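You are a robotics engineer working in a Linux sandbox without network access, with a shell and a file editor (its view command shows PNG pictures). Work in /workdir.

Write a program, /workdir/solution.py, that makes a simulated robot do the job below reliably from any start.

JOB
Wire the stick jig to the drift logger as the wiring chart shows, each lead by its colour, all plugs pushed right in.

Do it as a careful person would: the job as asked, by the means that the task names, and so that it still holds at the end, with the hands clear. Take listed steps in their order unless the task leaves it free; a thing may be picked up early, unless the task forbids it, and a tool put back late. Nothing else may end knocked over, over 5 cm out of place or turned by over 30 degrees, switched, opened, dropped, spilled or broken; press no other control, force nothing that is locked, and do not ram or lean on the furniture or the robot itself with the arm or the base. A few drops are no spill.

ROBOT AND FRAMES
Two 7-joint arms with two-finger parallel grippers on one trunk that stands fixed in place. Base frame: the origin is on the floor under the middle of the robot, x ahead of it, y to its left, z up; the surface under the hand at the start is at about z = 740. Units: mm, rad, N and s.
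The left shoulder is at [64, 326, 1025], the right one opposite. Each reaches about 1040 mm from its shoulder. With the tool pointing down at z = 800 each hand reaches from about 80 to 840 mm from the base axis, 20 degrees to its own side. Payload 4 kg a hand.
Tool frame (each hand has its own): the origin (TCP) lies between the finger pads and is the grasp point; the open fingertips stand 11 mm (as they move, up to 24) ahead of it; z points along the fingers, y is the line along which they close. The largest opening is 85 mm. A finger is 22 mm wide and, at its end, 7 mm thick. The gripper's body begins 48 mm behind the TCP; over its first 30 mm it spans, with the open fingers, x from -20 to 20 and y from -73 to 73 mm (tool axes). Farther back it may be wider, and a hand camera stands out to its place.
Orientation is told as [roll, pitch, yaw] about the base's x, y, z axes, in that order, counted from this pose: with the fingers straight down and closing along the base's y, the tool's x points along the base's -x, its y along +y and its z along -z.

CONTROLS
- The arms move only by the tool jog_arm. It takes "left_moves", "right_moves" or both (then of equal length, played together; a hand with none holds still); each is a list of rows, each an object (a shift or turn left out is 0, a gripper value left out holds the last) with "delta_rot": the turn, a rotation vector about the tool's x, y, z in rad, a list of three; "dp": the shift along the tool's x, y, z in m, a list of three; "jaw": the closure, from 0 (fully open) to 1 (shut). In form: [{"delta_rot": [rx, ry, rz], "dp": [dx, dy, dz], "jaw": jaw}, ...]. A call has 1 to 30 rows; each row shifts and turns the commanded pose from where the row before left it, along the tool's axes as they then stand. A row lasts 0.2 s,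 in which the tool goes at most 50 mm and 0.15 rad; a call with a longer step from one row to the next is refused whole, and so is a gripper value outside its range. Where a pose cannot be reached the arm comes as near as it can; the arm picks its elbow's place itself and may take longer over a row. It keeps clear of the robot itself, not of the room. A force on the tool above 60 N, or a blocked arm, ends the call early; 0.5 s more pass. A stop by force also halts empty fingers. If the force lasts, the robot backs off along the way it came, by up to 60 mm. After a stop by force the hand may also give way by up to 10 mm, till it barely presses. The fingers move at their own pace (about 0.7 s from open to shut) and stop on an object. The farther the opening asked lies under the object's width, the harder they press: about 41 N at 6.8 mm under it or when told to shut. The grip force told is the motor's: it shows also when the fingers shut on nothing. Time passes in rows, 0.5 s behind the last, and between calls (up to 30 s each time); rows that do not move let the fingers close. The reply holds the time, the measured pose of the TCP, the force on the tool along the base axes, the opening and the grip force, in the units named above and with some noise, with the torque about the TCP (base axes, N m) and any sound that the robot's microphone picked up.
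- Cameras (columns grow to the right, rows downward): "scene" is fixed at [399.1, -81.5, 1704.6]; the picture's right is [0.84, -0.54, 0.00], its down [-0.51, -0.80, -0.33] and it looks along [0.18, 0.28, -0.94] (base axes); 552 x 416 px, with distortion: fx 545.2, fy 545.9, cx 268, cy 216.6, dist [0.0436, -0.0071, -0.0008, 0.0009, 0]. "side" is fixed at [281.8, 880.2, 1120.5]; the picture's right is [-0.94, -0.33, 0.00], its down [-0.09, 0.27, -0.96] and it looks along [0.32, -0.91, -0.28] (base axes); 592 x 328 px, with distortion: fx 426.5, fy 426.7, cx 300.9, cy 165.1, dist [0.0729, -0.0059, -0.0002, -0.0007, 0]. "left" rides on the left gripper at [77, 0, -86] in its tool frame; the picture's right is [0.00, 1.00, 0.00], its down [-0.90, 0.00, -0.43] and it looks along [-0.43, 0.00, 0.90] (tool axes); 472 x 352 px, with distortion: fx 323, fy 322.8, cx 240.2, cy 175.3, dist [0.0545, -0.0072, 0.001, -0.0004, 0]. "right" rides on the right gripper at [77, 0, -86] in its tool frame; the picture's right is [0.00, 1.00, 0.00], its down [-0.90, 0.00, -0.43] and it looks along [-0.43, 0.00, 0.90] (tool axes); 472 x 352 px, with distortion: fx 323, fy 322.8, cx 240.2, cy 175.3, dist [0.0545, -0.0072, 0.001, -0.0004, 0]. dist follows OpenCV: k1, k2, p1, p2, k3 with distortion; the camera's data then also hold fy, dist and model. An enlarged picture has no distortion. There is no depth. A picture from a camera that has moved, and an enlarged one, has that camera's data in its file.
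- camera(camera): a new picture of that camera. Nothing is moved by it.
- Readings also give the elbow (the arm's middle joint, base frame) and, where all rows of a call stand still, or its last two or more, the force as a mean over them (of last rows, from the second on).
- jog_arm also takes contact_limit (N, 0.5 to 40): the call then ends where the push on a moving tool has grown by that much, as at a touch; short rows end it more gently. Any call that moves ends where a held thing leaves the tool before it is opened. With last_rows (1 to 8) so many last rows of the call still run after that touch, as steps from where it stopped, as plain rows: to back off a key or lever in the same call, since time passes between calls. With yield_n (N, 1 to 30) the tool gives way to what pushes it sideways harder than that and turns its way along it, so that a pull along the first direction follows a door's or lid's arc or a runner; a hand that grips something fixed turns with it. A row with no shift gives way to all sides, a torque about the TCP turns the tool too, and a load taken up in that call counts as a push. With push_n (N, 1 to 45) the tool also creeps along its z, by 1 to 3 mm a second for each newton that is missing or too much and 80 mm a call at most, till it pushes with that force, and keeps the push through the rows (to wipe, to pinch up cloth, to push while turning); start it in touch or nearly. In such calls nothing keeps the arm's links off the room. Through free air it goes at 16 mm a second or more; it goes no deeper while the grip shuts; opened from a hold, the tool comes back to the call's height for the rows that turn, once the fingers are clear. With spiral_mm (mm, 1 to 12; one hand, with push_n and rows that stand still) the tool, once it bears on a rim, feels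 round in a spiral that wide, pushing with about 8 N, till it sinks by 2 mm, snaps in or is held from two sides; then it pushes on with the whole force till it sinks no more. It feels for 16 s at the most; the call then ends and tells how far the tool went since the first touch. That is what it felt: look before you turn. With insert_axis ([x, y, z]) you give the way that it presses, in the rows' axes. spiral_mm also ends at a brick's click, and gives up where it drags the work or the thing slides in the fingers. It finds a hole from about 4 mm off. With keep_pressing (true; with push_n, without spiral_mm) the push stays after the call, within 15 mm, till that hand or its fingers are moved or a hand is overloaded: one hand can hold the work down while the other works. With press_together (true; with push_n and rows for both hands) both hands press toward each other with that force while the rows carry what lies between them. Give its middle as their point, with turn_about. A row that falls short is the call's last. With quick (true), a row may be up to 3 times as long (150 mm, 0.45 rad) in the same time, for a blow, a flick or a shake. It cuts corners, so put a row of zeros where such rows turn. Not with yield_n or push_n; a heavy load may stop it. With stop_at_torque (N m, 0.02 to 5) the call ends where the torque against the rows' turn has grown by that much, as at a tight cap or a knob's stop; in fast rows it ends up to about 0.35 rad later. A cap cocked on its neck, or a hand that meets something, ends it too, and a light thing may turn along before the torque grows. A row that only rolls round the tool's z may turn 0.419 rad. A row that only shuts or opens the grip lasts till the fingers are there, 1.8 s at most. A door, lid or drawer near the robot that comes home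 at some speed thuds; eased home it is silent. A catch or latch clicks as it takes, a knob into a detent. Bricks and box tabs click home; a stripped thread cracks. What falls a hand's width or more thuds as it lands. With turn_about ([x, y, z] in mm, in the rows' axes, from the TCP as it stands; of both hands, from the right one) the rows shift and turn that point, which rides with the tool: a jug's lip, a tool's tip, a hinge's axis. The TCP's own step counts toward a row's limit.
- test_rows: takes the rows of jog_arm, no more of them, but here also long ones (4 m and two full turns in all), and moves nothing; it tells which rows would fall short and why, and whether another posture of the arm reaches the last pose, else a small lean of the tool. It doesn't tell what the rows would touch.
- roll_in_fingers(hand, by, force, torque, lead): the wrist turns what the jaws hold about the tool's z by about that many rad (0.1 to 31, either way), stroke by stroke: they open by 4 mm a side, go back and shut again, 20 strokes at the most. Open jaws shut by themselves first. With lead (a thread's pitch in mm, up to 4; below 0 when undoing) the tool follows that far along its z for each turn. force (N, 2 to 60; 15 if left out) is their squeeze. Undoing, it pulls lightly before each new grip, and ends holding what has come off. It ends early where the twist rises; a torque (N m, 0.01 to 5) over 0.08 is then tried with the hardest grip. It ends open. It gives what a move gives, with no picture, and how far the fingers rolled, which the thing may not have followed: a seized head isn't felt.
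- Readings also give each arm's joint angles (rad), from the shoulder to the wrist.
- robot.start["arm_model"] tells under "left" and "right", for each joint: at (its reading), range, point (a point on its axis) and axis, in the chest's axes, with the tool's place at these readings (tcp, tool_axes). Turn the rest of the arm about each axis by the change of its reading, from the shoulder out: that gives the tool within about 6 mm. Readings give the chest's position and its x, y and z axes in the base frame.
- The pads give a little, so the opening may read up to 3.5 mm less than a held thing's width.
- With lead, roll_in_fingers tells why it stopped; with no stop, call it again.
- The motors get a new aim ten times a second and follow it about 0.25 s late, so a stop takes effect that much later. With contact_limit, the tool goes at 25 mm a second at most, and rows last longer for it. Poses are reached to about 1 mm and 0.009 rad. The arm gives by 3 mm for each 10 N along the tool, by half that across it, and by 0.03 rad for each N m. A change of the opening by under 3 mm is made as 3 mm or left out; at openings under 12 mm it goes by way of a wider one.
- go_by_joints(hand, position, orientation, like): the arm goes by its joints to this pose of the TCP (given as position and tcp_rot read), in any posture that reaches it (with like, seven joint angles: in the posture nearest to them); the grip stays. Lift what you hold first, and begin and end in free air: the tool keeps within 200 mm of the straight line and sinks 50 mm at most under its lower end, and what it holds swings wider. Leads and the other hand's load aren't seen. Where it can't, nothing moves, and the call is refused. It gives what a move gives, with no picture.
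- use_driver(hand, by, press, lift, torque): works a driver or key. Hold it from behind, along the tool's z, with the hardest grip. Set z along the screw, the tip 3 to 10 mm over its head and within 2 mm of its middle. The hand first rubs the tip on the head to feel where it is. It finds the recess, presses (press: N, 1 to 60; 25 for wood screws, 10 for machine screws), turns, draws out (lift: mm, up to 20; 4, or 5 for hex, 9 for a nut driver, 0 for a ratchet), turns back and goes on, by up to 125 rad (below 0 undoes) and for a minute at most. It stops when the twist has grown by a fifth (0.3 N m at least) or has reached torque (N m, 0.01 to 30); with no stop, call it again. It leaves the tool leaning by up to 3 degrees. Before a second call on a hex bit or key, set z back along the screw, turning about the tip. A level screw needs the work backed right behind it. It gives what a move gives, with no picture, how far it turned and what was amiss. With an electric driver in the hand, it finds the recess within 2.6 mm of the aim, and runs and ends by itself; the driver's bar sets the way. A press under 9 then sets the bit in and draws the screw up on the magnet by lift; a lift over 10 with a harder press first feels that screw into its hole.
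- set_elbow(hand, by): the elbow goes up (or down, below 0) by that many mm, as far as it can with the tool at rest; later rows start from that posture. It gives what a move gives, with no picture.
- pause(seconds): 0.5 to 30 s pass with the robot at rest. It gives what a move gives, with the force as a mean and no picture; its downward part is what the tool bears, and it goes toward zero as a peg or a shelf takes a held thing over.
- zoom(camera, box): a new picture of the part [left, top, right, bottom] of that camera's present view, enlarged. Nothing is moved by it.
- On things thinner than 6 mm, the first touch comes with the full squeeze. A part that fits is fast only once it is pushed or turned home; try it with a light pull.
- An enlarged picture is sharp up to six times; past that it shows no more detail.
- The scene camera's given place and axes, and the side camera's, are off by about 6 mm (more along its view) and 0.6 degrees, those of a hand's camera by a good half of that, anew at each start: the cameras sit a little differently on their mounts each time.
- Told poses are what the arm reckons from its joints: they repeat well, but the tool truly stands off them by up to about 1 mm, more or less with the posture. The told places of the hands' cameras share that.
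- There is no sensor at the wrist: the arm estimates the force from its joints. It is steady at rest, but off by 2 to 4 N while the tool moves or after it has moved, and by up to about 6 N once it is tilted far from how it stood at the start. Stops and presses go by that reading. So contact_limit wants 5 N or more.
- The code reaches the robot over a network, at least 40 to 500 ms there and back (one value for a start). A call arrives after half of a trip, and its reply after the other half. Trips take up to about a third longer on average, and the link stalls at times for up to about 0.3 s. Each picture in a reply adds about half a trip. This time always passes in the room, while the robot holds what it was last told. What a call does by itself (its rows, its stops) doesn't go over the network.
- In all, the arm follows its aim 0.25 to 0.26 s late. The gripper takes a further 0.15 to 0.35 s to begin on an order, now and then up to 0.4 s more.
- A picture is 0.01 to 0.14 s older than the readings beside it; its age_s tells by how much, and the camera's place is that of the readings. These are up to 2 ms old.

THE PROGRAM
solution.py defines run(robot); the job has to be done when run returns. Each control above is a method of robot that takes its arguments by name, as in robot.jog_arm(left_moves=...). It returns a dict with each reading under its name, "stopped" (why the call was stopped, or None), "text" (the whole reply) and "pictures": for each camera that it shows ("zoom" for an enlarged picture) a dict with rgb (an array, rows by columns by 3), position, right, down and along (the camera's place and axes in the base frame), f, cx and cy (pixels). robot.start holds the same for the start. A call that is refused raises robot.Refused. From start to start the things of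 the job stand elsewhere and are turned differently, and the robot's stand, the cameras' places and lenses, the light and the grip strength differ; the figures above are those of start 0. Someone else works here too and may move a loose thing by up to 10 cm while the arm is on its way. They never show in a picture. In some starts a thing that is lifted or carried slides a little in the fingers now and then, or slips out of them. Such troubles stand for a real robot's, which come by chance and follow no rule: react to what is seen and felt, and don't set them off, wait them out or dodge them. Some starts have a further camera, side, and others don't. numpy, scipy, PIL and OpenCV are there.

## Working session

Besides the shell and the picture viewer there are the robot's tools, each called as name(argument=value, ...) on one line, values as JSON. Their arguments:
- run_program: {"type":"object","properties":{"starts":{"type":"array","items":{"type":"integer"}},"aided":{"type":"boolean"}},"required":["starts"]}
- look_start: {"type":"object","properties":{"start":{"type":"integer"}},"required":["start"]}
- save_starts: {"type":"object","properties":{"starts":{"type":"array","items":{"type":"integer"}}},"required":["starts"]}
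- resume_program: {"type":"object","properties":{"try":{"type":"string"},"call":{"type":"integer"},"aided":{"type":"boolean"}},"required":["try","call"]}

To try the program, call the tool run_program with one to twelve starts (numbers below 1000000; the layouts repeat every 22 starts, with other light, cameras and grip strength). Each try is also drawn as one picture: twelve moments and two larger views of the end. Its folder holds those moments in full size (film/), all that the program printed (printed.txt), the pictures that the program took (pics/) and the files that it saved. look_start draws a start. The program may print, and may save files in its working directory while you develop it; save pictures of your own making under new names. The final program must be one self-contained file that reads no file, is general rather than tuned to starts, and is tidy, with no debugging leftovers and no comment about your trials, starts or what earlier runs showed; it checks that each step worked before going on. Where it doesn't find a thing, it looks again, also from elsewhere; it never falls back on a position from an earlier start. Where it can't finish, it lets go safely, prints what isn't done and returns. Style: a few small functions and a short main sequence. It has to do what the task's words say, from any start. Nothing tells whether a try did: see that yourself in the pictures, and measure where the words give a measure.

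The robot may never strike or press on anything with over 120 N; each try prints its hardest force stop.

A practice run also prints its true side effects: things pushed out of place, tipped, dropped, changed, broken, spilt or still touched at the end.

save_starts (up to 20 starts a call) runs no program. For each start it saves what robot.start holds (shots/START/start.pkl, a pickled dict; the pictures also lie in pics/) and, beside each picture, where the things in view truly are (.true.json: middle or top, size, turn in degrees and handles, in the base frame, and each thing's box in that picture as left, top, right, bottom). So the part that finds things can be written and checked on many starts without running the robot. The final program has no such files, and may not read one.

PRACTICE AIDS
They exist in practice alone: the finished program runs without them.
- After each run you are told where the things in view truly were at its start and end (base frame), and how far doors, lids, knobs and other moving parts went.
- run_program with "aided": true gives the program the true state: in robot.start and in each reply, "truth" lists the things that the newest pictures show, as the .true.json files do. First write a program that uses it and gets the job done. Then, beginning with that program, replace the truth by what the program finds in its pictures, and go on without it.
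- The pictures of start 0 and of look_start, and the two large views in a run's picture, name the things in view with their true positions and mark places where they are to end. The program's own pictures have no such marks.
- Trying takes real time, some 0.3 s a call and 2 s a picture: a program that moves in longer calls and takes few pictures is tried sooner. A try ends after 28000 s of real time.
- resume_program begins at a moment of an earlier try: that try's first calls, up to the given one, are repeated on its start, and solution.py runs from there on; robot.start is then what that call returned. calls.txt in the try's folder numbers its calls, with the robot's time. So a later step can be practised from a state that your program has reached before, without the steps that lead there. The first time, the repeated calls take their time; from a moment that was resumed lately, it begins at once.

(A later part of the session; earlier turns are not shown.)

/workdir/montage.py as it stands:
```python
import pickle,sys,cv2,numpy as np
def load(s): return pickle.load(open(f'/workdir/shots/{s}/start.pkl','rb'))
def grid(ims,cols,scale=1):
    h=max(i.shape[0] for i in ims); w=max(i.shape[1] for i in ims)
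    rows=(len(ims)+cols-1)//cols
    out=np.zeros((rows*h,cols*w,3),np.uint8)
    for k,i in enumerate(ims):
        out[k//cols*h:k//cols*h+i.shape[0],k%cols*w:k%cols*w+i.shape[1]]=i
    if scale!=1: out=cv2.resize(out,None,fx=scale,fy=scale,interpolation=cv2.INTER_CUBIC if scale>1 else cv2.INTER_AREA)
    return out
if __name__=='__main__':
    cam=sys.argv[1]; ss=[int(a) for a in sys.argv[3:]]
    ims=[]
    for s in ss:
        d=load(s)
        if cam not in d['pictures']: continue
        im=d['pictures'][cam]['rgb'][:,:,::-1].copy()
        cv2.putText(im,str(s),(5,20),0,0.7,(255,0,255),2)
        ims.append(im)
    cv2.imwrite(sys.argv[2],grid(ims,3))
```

```bash
cd /workdir && ls && cat base.py && cat cam.py && cat t4.py && cat main_explore.py && ls runs
```

```text
base.py
cam.py
handmodel.py
main_explore.py
mg.py
montage.py
pics
runs
shots
solution.py
start0
t1.py
t2.py
t3.py
t4.py
tmp
truth.py
import numpy as np, cv2, pickle
from scipy.spatial.transform import Rotation as Rot
R0=np.diag([-1.,1,-1])
def rot(roll=0,pitch=0,yaw=0): return Rot.from_euler('xyz',[roll,pitch,yaw]).as_matrix()@R0
class Bot:
    def __init__(s,robot):
        s.r=robot; s.last=robot.start; s.log=[]
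    def pose(s,h): return np.array(s.last[h+'_position'],float), rot(*s.last[h+'_tcp_rot'])
    def call(s,name,**k):
        rep=getattr(s.r,name)(**k)
        if 'left_position' in rep: s.last=rep
        s.log.append((name,{a:b for a,b in k.items() if 'moves' not in a},dict(rep)))
        return rep
    def rows(s,p0,Ra,p1,Rb,step=40,turn=0.13,jaw=None,n=None):
        rv=Rot.from_matrix(Ra.T@Rb).as_rotvec()
        n=n or max(1,int(np.ceil(max(np.linalg.norm(p1-p0)/step,np.linalg.norm(rv)/turn))))
        out=[];R=Ra
        for i in range(n):
            row={'dp':(R.T@(p1-p0)/n/1000).tolist(),'delta_rot':(rv/n).tolist()}
            if jaw is not None: row['jaw']=jaw
            out.append(row); R=R@Rot.from_rotvec(rv/n).as_matrix()
        return out
    def move(s,h,p,R=None,step=40,jaw=None,**k):
        p0,Ra=s.pose(h); R=Ra if R is None else R
        rows=s.rows(p0,Ra,np.array(p,float),R,step,jaw=jaw)
        for i in range(0,len(rows),30):
            rep=s.call('jog_arm',**{h+'_moves':rows[i:i+30]},**k)
            if rep['stopped']: break
        print('move',h,np.round(p,1),'->',rep[h+'_position'],rep[h+'_tcp_rot'],'F',rep[h+'_force'],'open',rep[h+'_opening'],rep[h+'_finger_force'],'t',rep['t'],rep['stopped'],list(rep.get('pictures',{})))
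        return rep
    def save(s,name='log.pkl'):
        pickle.dump(s.log,open(name,'wb'))
import json,cv2,numpy as np
def loadpic(f):
    d=json.load(open(f[:-4]+'.json')); d={k:(np.array(v) if isinstance(v,list) else v) for k,v in d.items()}
    d['rgb']=cv2.imread(f)[:,:,::-1].copy(); return d
def K(p): return np.array([[p['f'],0,p['cx']],[0,p.get('fy',p['f']),p['cy']],[0,0,1.]])
def D(p): return np.array(p.get('dist',np.zeros(5)),float)
def axes(p): return np.array([p['right'],p['down'],p['along']],float)
def ray(p,uv):
    n=cv2.undistortPoints(np.array(uv,float).reshape(-1,1,2),K(p),D(p)).reshape(-1,2)
    d=np.c_[n,np.ones(len(n))]@axes(p); return d/np.linalg.norm(d,axis=1)[:,None]
def proj(p,X):
    c=(np.array(X,float).reshape(-1,3)-p['position'])@axes(p).T
    return cv2.projectPoints(c,np.zeros(3),np.zeros(3),K(p),D(p))[0].reshape(-1,2)
def tri(obs):
    A=np.zeros((3,3));b=np.zeros(3)
    for p,uv in obs:
        d=ray(p,uv)[0];M=np.eye(3)-np.outer(d,d);A+=M;b+=M@p['position']
    X=np.linalg.solve(A,b)
    return X,[np.round(proj(p,X)[0]-uv,1).tolist() for p,uv in obs]
def onplane(p,uv,P,n):
    d=ray(p,uv); t=((np.array(P)-p['position'])@n)/(d@n); return p['position']+d*t[:,None]
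def rectify(p,O,u,v,w,h,res):
    g=np.array(O)+(np.arange(int(w/res))*res)[None,:,None]*np.array(u)+(np.arange(int(h/res))*res)[:,None,None]*np.array(v)
    m=proj(p,g.reshape(-1,3)).reshape(g.shape[0],g.shape[1],2).astype(np.float32)
    return cv2.remap(p['rgb'],m[...,0],m[...,1],cv2.INTER_CUBIC)
from cam import *
from montage import load,grid
from base import rot
from scipy.spatial.transform import Rotation as Rot
from scipy.optimize import least_squares
from scipy.ndimage import map_coordinates, gaussian_filter
import sys
def pad_edges(half,tip=11.,w=11.,cx=9.5,cz=10.0,th=7.5):
    lines=[((cx,1.5,cz),(cx,6,cz),(1,0,1),4),((6,0,tip),(-6,0,tip),(0,-1,0),10),((-w,0,5),(-w,0,-18),(-1,-1,0),16),((w,th,6),(w,th,1),(1,1,0),4)]
    P=[];T=[];O=[];I=[]
    for sg in(-1,1):
        for k,(a,b,o,n) in enumerate(lines):
            f=np.array([1,sg,1.]); a=(np.array(a)+[0,half,0])*f; b=(np.array(b)+[0,half,0])*f
            P+=list(np.linspace(a,b,n)); T+=[b-a]*n; O+=[np.array(o)*f]*n; I+=[k]*n
    return np.array(P),np.array(T),np.array(O),np.array(I)
def calib(p,R,P0,half,**kw):
    pos=R.T@(p['position']-P0); ax=axes(p)@R
    P,T,O,I=pad_edges(half,**kw)
    def pr(X,v):
        a=ax@Rot.from_rotvec(v[3:]).as_matrix().T
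        return proj(dict(p,position=pos+v[:3],right=a[0],down=a[1],along=a[2]),X)
    v0=np.zeros(6); u=pr(P,v0); t=pr(P+T*.01,v0)-u; n=np.c_[t[:,1],-t[:,0]]; n/=np.linalg.norm(n,axis=1)[:,None]
    n*=np.sign(((pr(P+O*.1,v0)-u)*n).sum(1))[:,None]
    g=p['rgb'].astype(float).mean(2)
    lg=gaussian_filter(np.log(g+20),1.0)
    S=lambda im,q: map_coordinates(im,[q[...,1],q[...,0]],order=1,mode='nearest')
    G=np.stack(np.meshgrid(*[np.arange(-9,9.1,.75)]*3),-1).reshape(-1,3)
    q=pr((P[None]-G[:,None]).reshape(-1,3),v0).reshape(len(G),-1,2)
    sc=np.clip(S(lg,q+2*n)-S(lg,q-2*n),-.2,.6).mean(1)
    v=np.r_[G[np.argmax(sc)],0,0,0]
    lin=gaussian_filter((g/255)**2.0,0.6)
    for it in range(2):
        u=pr(P,v); ts=np.arange(-4,4.01,.25)
        prof=S(lin,u[:,None]+ts[None,:,None]*n[:,None]); d=np.gradient(prof,axis=1)
        wt=np.clip(d-0.4*d.max(1,keepdims=True),0,None); off=(wt*ts).sum(1)/(wt.sum(1)+1e-9)
        ok=prof[:,-5:].mean(1)>2*prof[:,:5].mean(1)
        tgt=u+off[:,None]*n
        res=lambda v: np.r_[(((pr(P,v)-tgt)*n).sum(1)/0.3)[ok],v[:3]/3,v[3:]/0.004]
        v=least_squares(res,v,loss='soft_l1',x_scale=[1,1,1,.003,.003,.003]).x
    r=((pr(P,v)-tgt)*n).sum(1)
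    return v,sc.max(),ok.mean(),[np.median(r[ok&(I==k)]) if (ok&(I==k)).any() else np.nan for k in range(4)],np.median(abs(r[ok])),pr(P,v)
if __name__=='__main__':
    np.set_printoptions(precision=2,suppress=True,linewidth=150)
    V=[];E=[];ims=[];Q=[]
    for s in range(40):
      for h in('left','right'):
        d=load(s); p=d['pictures'][h]; R=rot(*d[h+'_tcp_rot']); P=np.array(d[h+'_position'])
        v,sc,ok,e,m,u=calib(p,R,P,d[h+'_opening']/2,**eval(sys.argv[1]))
        V.append(np.r_[v[:3],np.degrees(v[3:])]);E.append(e);Q.append((sc,ok,m))
        im=cv2.resize(np.clip((p['rgb'][200:352,:,::-1]/255.)**0.55*255,0,255).astype(np.uint8),None,fx=1.5,fy=1.5)
        for q in u: cv2.circle(im,tuple(((q-[0,200]+.5)*1.5).astype(int)),1,(0,0,255),-1)
        ims.append(im)
    V=np.array(V);Q=np.array(Q);print('mean',V.mean(0),'sd',V.std(0),'max',abs(V).max(0)); print(np.nanmean(E,0),np.nanstd(E,0)); print(Q.min(0),Q.mean(0),Q.max(0))
    cv2.imwrite('tmp/a.png',grid([ims[i] for i in list(np.argsort(Q[:,0])[:3])+list(np.argsort(-Q[:,2])[:3])],2))
def run(robot):
    b=Bot(robot); up=np.array([0,0,1.])
    def both(pl,Rl,pr,Rr):
        a=b.pose('left');c=b.pose('right')
        n=max(len(b.rows(*a,np.array(pl,float),Rl)),len(b.rows(*c,np.array(pr,float),Rr)))
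        r=b.call('jog_arm',left_moves=b.rows(*a,np.array(pl,float),Rl,n=n),right_moves=b.rows(*c,np.array(pr,float),Rr,n=n))
        print(r['left_position'],r['right_position'],r['left_elbow'],r['right_elbow'],r['stopped'])
    both([365,300,810],rot(0,0,1.571),[365,-230,810],rot(0,0,-1.571))
    b.call('camera',camera='left');b.call('camera',camera='right')
    both([480,300,1000],rot(0,0,0.8),[420,-300,1000],rot(0,0,-1.571))
    b.move('left',[560,80,1020],rot(0,-1.0,0))
    b.call('camera',camera='left')
    b.move('left',[620,80,1020],rot(0,0,0))
    b.call('camera',camera='left')
    T=[t['centre'] for t in robot.start['truth'] if t['name']=='yellow lead']
    y0=T[0][1] if T else 80
    b.move('left',[620,y0+170,980],rot(0,0.2,1.571))
    b.call('camera',camera='left')
    P=[t for t in robot.start['truth'] if t['name'].endswith(' plug')]
    for h,sg in(('left',1),('right',-1)):
        if h=='right':
            b.move('left',[480,350,1000],rot(0,0,1.571))
            b.move('right',[620,y0-170,980],rot(0,0.2,-1.571))
            b.call('camera',camera='right')
        Q=[t for t in P if sg*(t['centre'][1]-y0)>0]
        for t in Q[:2]:
            b.move(h,[t['centre'][0],t['centre'][1],840],rot(0,0,sg*1.571),jaw=0.72)
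            b.call('camera',camera=h)
    b.save()
003_start0
004_start0
005_start0
006_start0
007_start0
008_start17
008_start2
008_start20
008_start4
008_start5
008_start7
```

```bash
cd /workdir && ls runs/008_start2 runs/008_start2/pics && cat mg.py montage.py truth.py handmodel.py && python3 mg.py tmp/a.png 4 1 runs/008_start2/pics/*.png
```

```text
runs/008_start2:
calls.txt
film
film.png
log.pkl
pics
printed.txt
solution.py

runs/008_start2/pics:
000_left.json
000_left.png
000_right.json
000_right.png
000_scene.json
000_scene.png
000_side.json
000_side.png
002_left.json
002_left.png
003_right.json
003_right.png
007_left.json
007_left.png
010_left.json
010_left.png
012_left.json
012_left.png
015_left.json
015_left.png
017_left.json
017_left.png
021_right.json
021_right.png
023_right.json
023_right.png
025_right.json
025_right.png
import sys,cv2
from montage import grid
cols=int(sys.argv[2]); scale=float(sys.argv[3])
ims=[]
for f in sys.argv[4:]:
    im=cv2.imread(f); cv2.putText(im,f.split('/')[-1][:-4],(3,14),0,0.45,(255,0,255),1); ims.append(im)
cv2.imwrite(sys.argv[1],grid(ims,cols,scale))
import pickle,sys,cv2,numpy as np
def load(s): return pickle.load(open(f'/workdir/shots/{s}/start.pkl','rb'))
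def grid(ims,cols,scale=1):
    h=max(i.shape[0] for i in ims); w=max(i.shape[1] for i in ims)
    rows=(len(ims)+cols-1)//cols
    out=np.zeros((rows*h,cols*w,3),np.uint8)
    for k,i in enumerate(ims):
        out[k//cols*h:k//cols*h+i.shape[0],k%cols*w:k%cols*w+i.shape[1]]=i
    if scale!=1: out=cv2.resize(out,None,fx=scale,fy=scale,interpolation=cv2.INTER_CUBIC if scale>1 else cv2.INTER_AREA)
    return out
if __name__=='__main__':
    cam=sys.argv[1]; ss=[int(a) for a in sys.argv[3:]]
    ims=[]
    for s in ss:
        d=load(s)
        if cam not in d['pictures']: continue
        im=d['pictures'][cam]['rgb'][:,:,::-1].copy()
        cv2.putText(im,str(s),(5,20),0,0.7,(255,0,255),2)
        ims.append(im)
    cv2.imwrite(sys.argv[2],grid(ims,3))
import json,glob,pickle
def things(s):
    out={}
    for f in glob.glob(f'/workdir/shots/{s}/pics/*.true.json'):
        for t in json.load(open(f))['things']:
            out[(t['name'],tuple(t['centre']))]=t
    return list(out.values())
if __name__=='__main__':
  names=set()
  for s in range(40):
    T=things(s); d=pickle.load(open(f'shots/{s}/start.pkl','rb'))
    names|={t['name'] for t in T}
    print(s,d['left_position'],d['left_tcp_rot'],d['right_position'],d['right_tcp_rot'],d['chest position'],list(d['pictures']))
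    if s<24:
      for c in 'blue red yellow green'.split():
        print('    ',c,[(t['centre'],t['yaw'],t['tilt']) for t in T if t['name']==c+' plug'])
      print('    ',[(t['name'],t['centre'],t['yaw']) for t in T if t['name'] in('lock ring','button pad')])
  print(names)
import numpy as np
from scipy.spatial import cKDTree
from base import *
def box(x0,x1,y0,y1,z0,z1,st=5):
    g=np.stack(np.meshgrid(*[np.linspace(a,b,int(abs(b-a)/st)+2) for a,b in((x0,x1),(y0,y1),(z0,z1))],indexing='ij'),-1)
    m=np.ones(g.shape[:3],bool); m[1:-1,1:-1,1:-1]=False
    return g[m]
def hand(op=12):
    e=(op-12)/2; P=[]
    for sg in(-1,1):
        P+=[box(-11,11,sg*(6+e),sg*(13+e),-13,24),box(-8,8,sg*(13+e),sg*(20+e),-13,17)]
    for z in np.arange(-18,-101,-4.):
        w=np.interp(-z,[18,60,68,82,100],[38+e,63+e/2,63+e/2,43,38]); t=np.interp(-z,[18,35,60,83,100],[14,18,20,20,15])
        P.append(box(-t,t,-w,w,z,z))
    for z in np.arange(-100,-330,-6.):
        r=np.interp(-z,[100,190,250,290],[38,38,38,58]); a=np.linspace(0,6.28,40); P.append(np.c_[r*np.cos(a),r*np.sin(a),np.full(40,z)])
    P+=[box(-54,-30,-16,16,-118,-80),box(65,99,-14,14,-114,-82),box(35,70,-5,5,-124,-104),box(35,79,-46,46,-160,-140)]
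    return np.vstack(P)
if __name__=='__main__':
    H=hand(24); up=np.array([0,0,1.])
    # frame: x=depth, y=-s, z=height above socket
    for roll in (30,):
      Ri=rot(-np.radians(roll),0,0); I=(H-[0,0,19])@Ri.T+[-15,0,0]; T=cKDTree(I)
      res=[]
      for op in (0,):
       G=hand(op)
       for tilt in (30,35,40,45,50):
        for az in (45,50,55,60,65,70,75):
         for spin in (0,30,60,90,120,150,180,-30,-60,-90,-120,-150):
          t=np.radians(tilt); dr=np.array([np.cos(np.radians(az)),np.sin(np.radians(az)),0])
          z=np.sin(t)*dr-np.cos(t)*up; x=np.cos(t)*dr+np.sin(t)*up; R=np.c_[x,np.cross(z,x),z]@Rot.from_rotvec([0,0,np.radians(spin)]).as_matrix()
          Q=G@R.T; k=np.argmin(Q[:,2]); Q=Q-Q[k]
          if G[k,2]<20: continue
          Q=Q+[52,0,31]
          d=T.query(Q)[0].min(); low=Q[G[:,2]<-15,2].min()-31
          w=np.array([725,265,806])-334*z; reach=np.linalg.norm(w-[64,-334,1025])
          chart=((798+0.52*(Q[:,2]+35))-(Q[:,0]+715)).min()*0.89
          if reach<722: res.append((round(d),tilt,az,spin,round(low),round(reach),round(chart)))
      res.sort(reverse=True)
      for r in res[:25]: print(roll,r)
      print([r for r in res if r[3]==0][:6]);print([r for r in res if r[3]==90][:6]);print([r for r in res if r[3]==-90][:6])
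```

View /workdir/tmp/a.png

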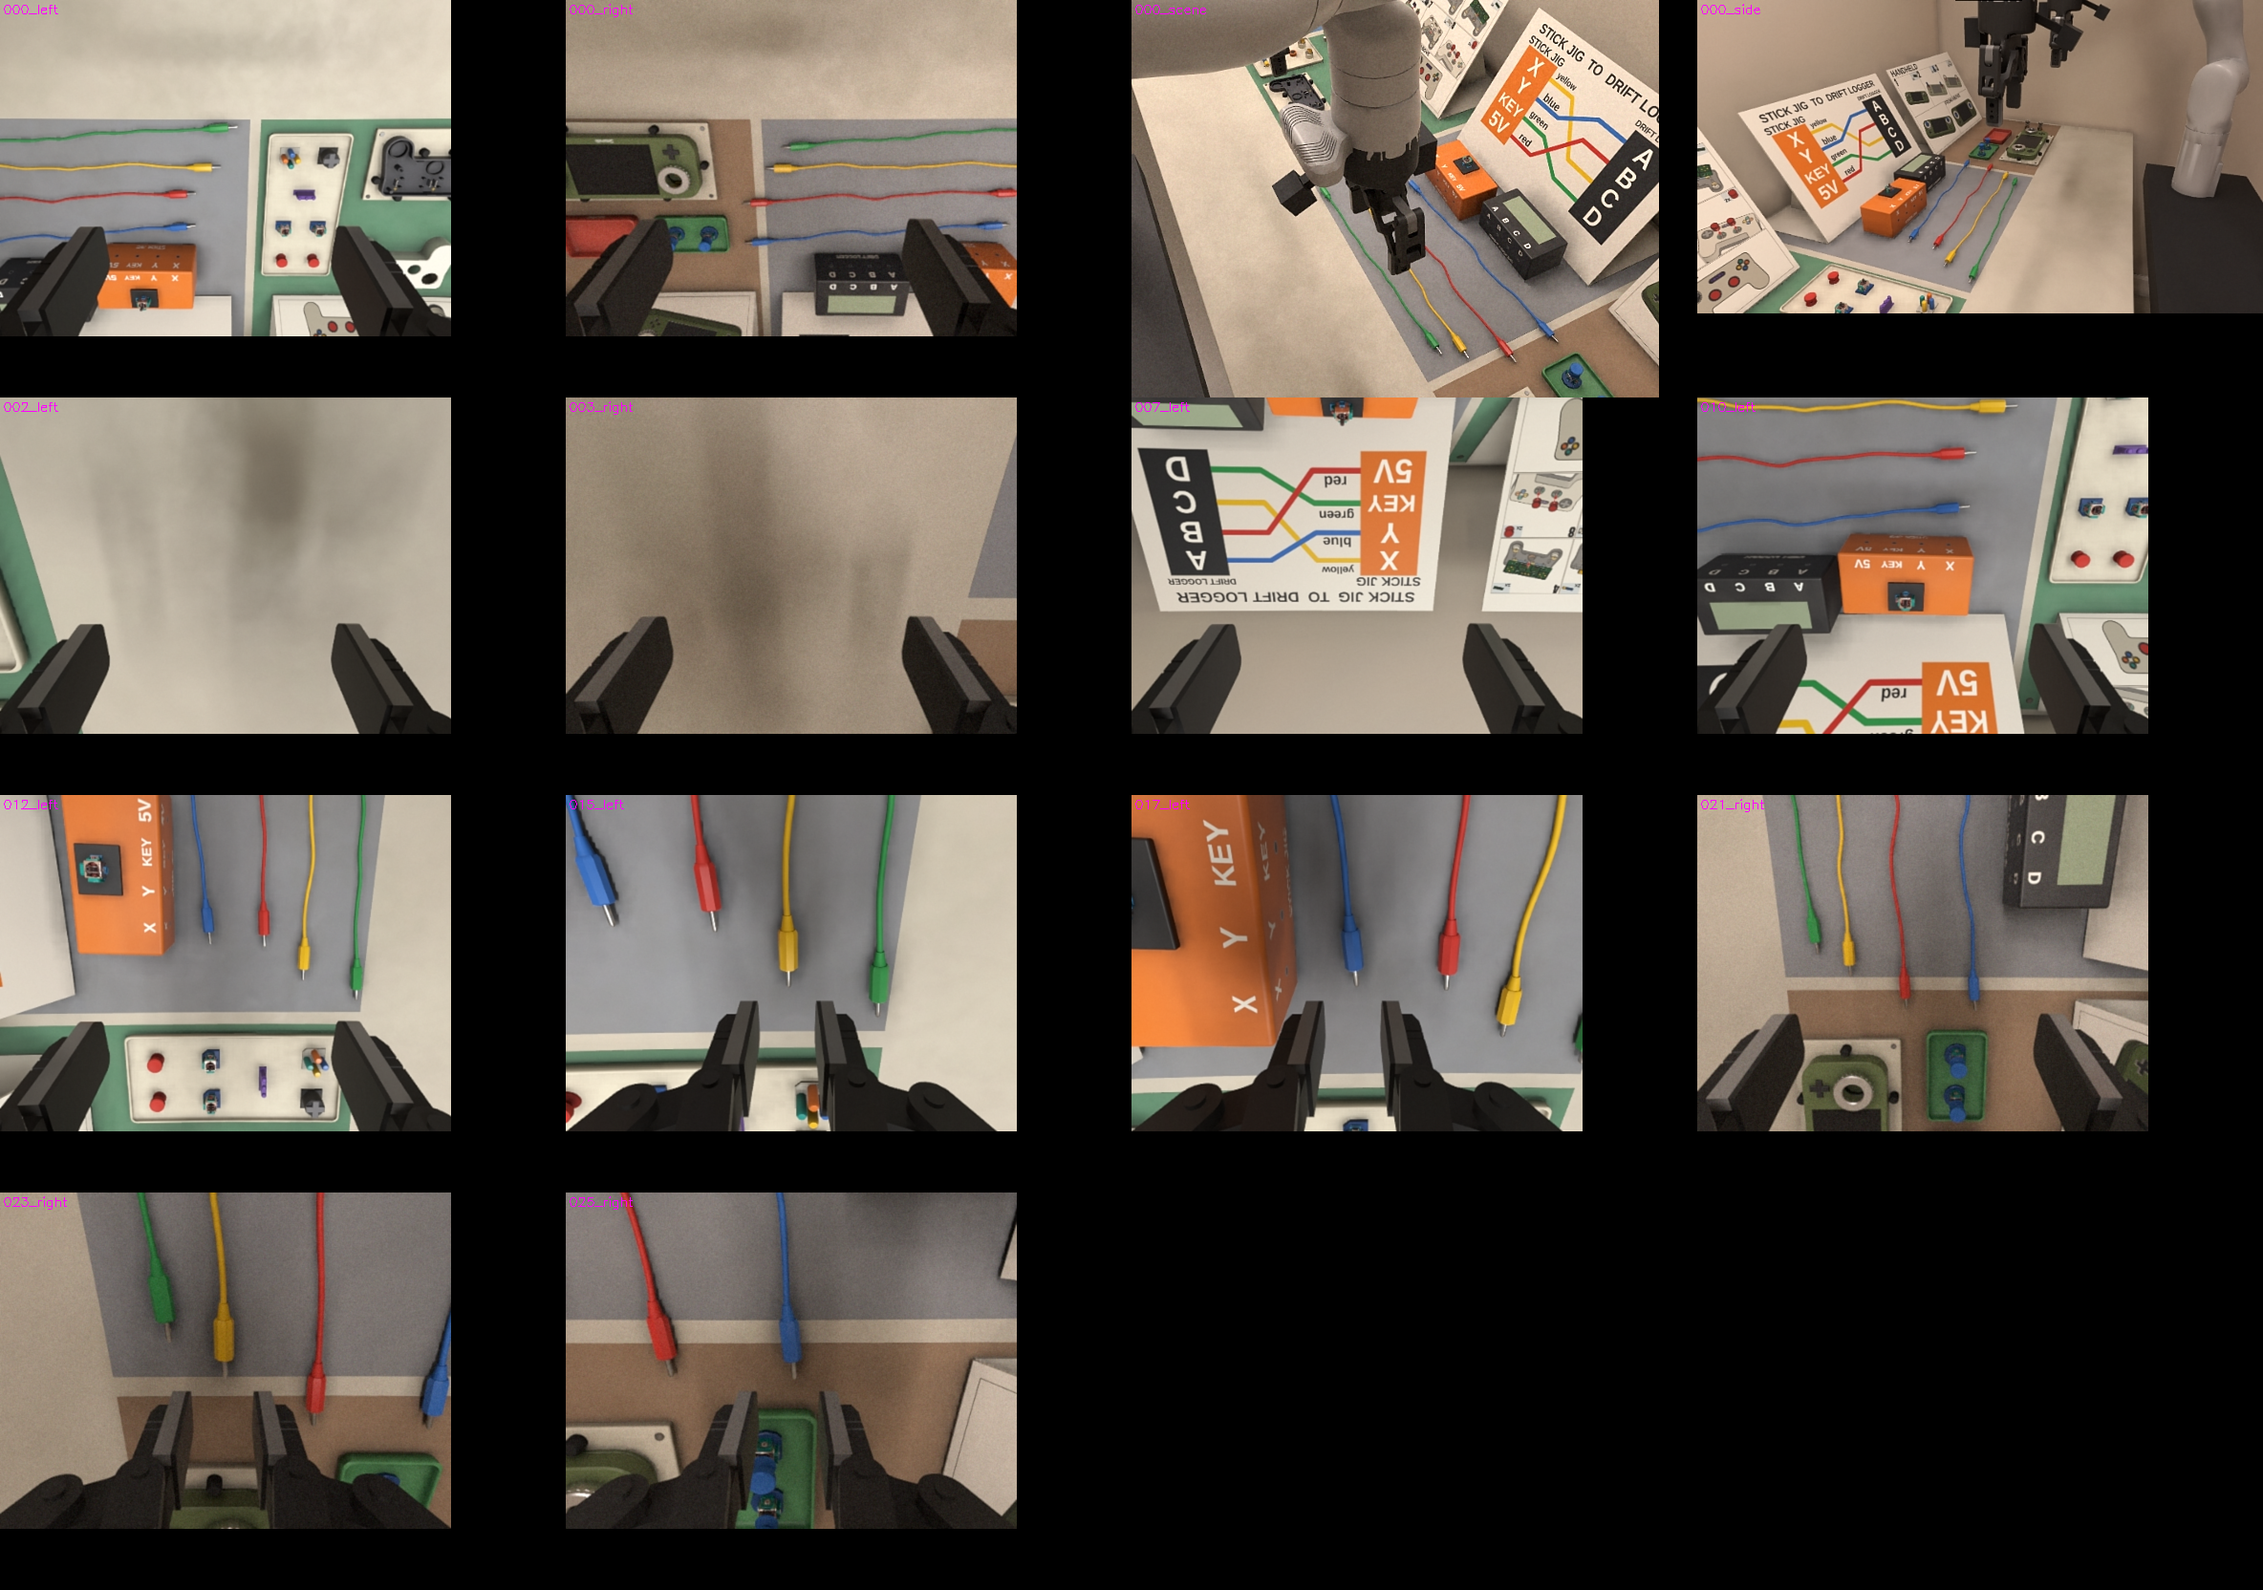

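```bash
cd /workdir && cat > t5.py <<'E'
import pickle,cv2,numpy as np
from montage import grid
ims=[]
for s in (4,5,7,17,20):
    L=pickle.load(open(f'runs/008_start{s}/log.pkl','rb'))
    P=[r['pictures'][k['camera']] for n,k,r in L if n=='camera']
    for i in (2,3,4,7):
        ims.append(P[i]['rgb'][:,:,::-1])
cv2.imwrite('tmp/a.png',grid(ims,4,0.9))
E
python3 t5.py; cat runs/007_start0/solution.py | sed -n 28,200p
```

```text
            if rep['stopped']: break
        print('move',h,np.round(p,1),'->',rep[h+'_position'],rep[h+'_tcp_rot'],'F',rep[h+'_force'],'open',rep[h+'_opening'],rep[h+'_finger_force'],'t',rep['t'],rep['stopped'],list(rep.get('pictures',{})))
        return rep
    def save(s,name='log.pkl'):
        pickle.dump(s.log,open(name,'wb'))
def brief(r,h):
    t=[l.replace(h+'_','') for l in r['text'].split('\n') if not l.startswith(('chest','right' if h=='left' else 'left')) and 'elbow' not in l and 'moment' not in l]
    print('   ',' | '.join(t))
def plugs(r,c):
    print('   T',[(t['name'],t['centre'],t['yaw'],t['tilt']) for t in r['truth'] if t['name'] in (c+' plug','stick jig')])
def run(robot):
    b=Bot(robot); h='left'; up=np.array([0,0,1.])
    b.move('left',[560,340,900],rot(0,0,1.0),jaw=0.7)
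    b.move('right',[520,-100,1000],rot(0,0,-2.2),jaw=1)
    yaw=np.radians(11); a=np.array([np.cos(yaw),np.sin(yaw),0]); l=np.array([a[1],-a[0],0]); M=np.array([679.8,213.4,774.5])
    az=yaw+np.radians(62); dr=np.array([np.cos(az),np.sin(az),0]); t=np.radians(42)
    z=np.sin(t)*dr-np.cos(t)*up; x=np.cos(t)*dr+np.sin(t)*up; Rh=np.c_[np.cross(z,x),-x,z]
    for col,g,gy,s in (('red',[603,342],1.571-0.052,46.5),('yellow',[541,343],1.571,-46.5)):
        tip=M+a*52+l*s; tip[2]=806
        P=tip-Rh@np.array([0,7,24])
        r=b.move('right',P+up*60,Rh); brief(r,'right')
        b.move('right',P+up*3,Rh)
        r=b.call('jog_arm',right_moves=[{'dp':(Rh.T@-up*0.003).tolist()}]*12+[{},{}]); brief(r,'right')
        b.move(h,g+[850],rot(0,0,gy),jaw=0.7)
        b.move(h,g+[765],rot(0,0,gy))
        b.call('jog_arm',left_moves=[{'jaw':1.0}])
        b.move(h,g+[820],rot(0,0,gy))
        R=Rot.from_rotvec(-a*np.radians(30)).as_matrix()@rot(0,0,yaw)
        S=M+l*s-R[:,2]*19.3
        b.move(h,S-a*60+up*20,R)
        b.move(h,S-a*29,R)
        b.call('zoom',camera=h,box=[160,190,320,310])
        for i in range(22):
            r=b.call('jog_arm',left_moves=[{'dp':[-0.0015,0,0]},{},{}])
            p,_=b.pose(h)
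            print(i,np.round([(p-S)@a,(p-S)@l,(p-S)[2]],1),np.round(r['left_mean force'],0),np.round(r['right_mean force']),r['right_position'][0],[x for x in r['text'].split('\n') if 'sound' in x or 'click' in x or 'stop' in x])
            if i%3==2 and i>6: b.call('zoom',camera=h,box=[200,240,280,300])
            if np.array(r['left_mean force'])@a<-33: break
        r=b.call('camera',camera='scene'); plugs(r,col)
        r=b.call('jog_arm',left_moves=[{'dp':[0.003,0,0]}]*4+[{},{}]); brief(r,h)
        r=b.call('jog_arm',left_moves=[{'jaw':0.74}])
        p,R=b.pose(h)
        b.move(h,p-R[:,2]*60-a*10)
        b.move(h,M+l*s+up*80+a*65,rot(0,0,yaw),jaw=0) if 0 else None
        b.move(h,p+[-50,100,200])
        r=b.call('zoom',camera='side',box=[180,180,280,250]); plugs(r,col)
        b.call('jog_arm',right_moves=[{'dp':(Rh.T@up*0.012).tolist()}]*8)
    b.save()
```

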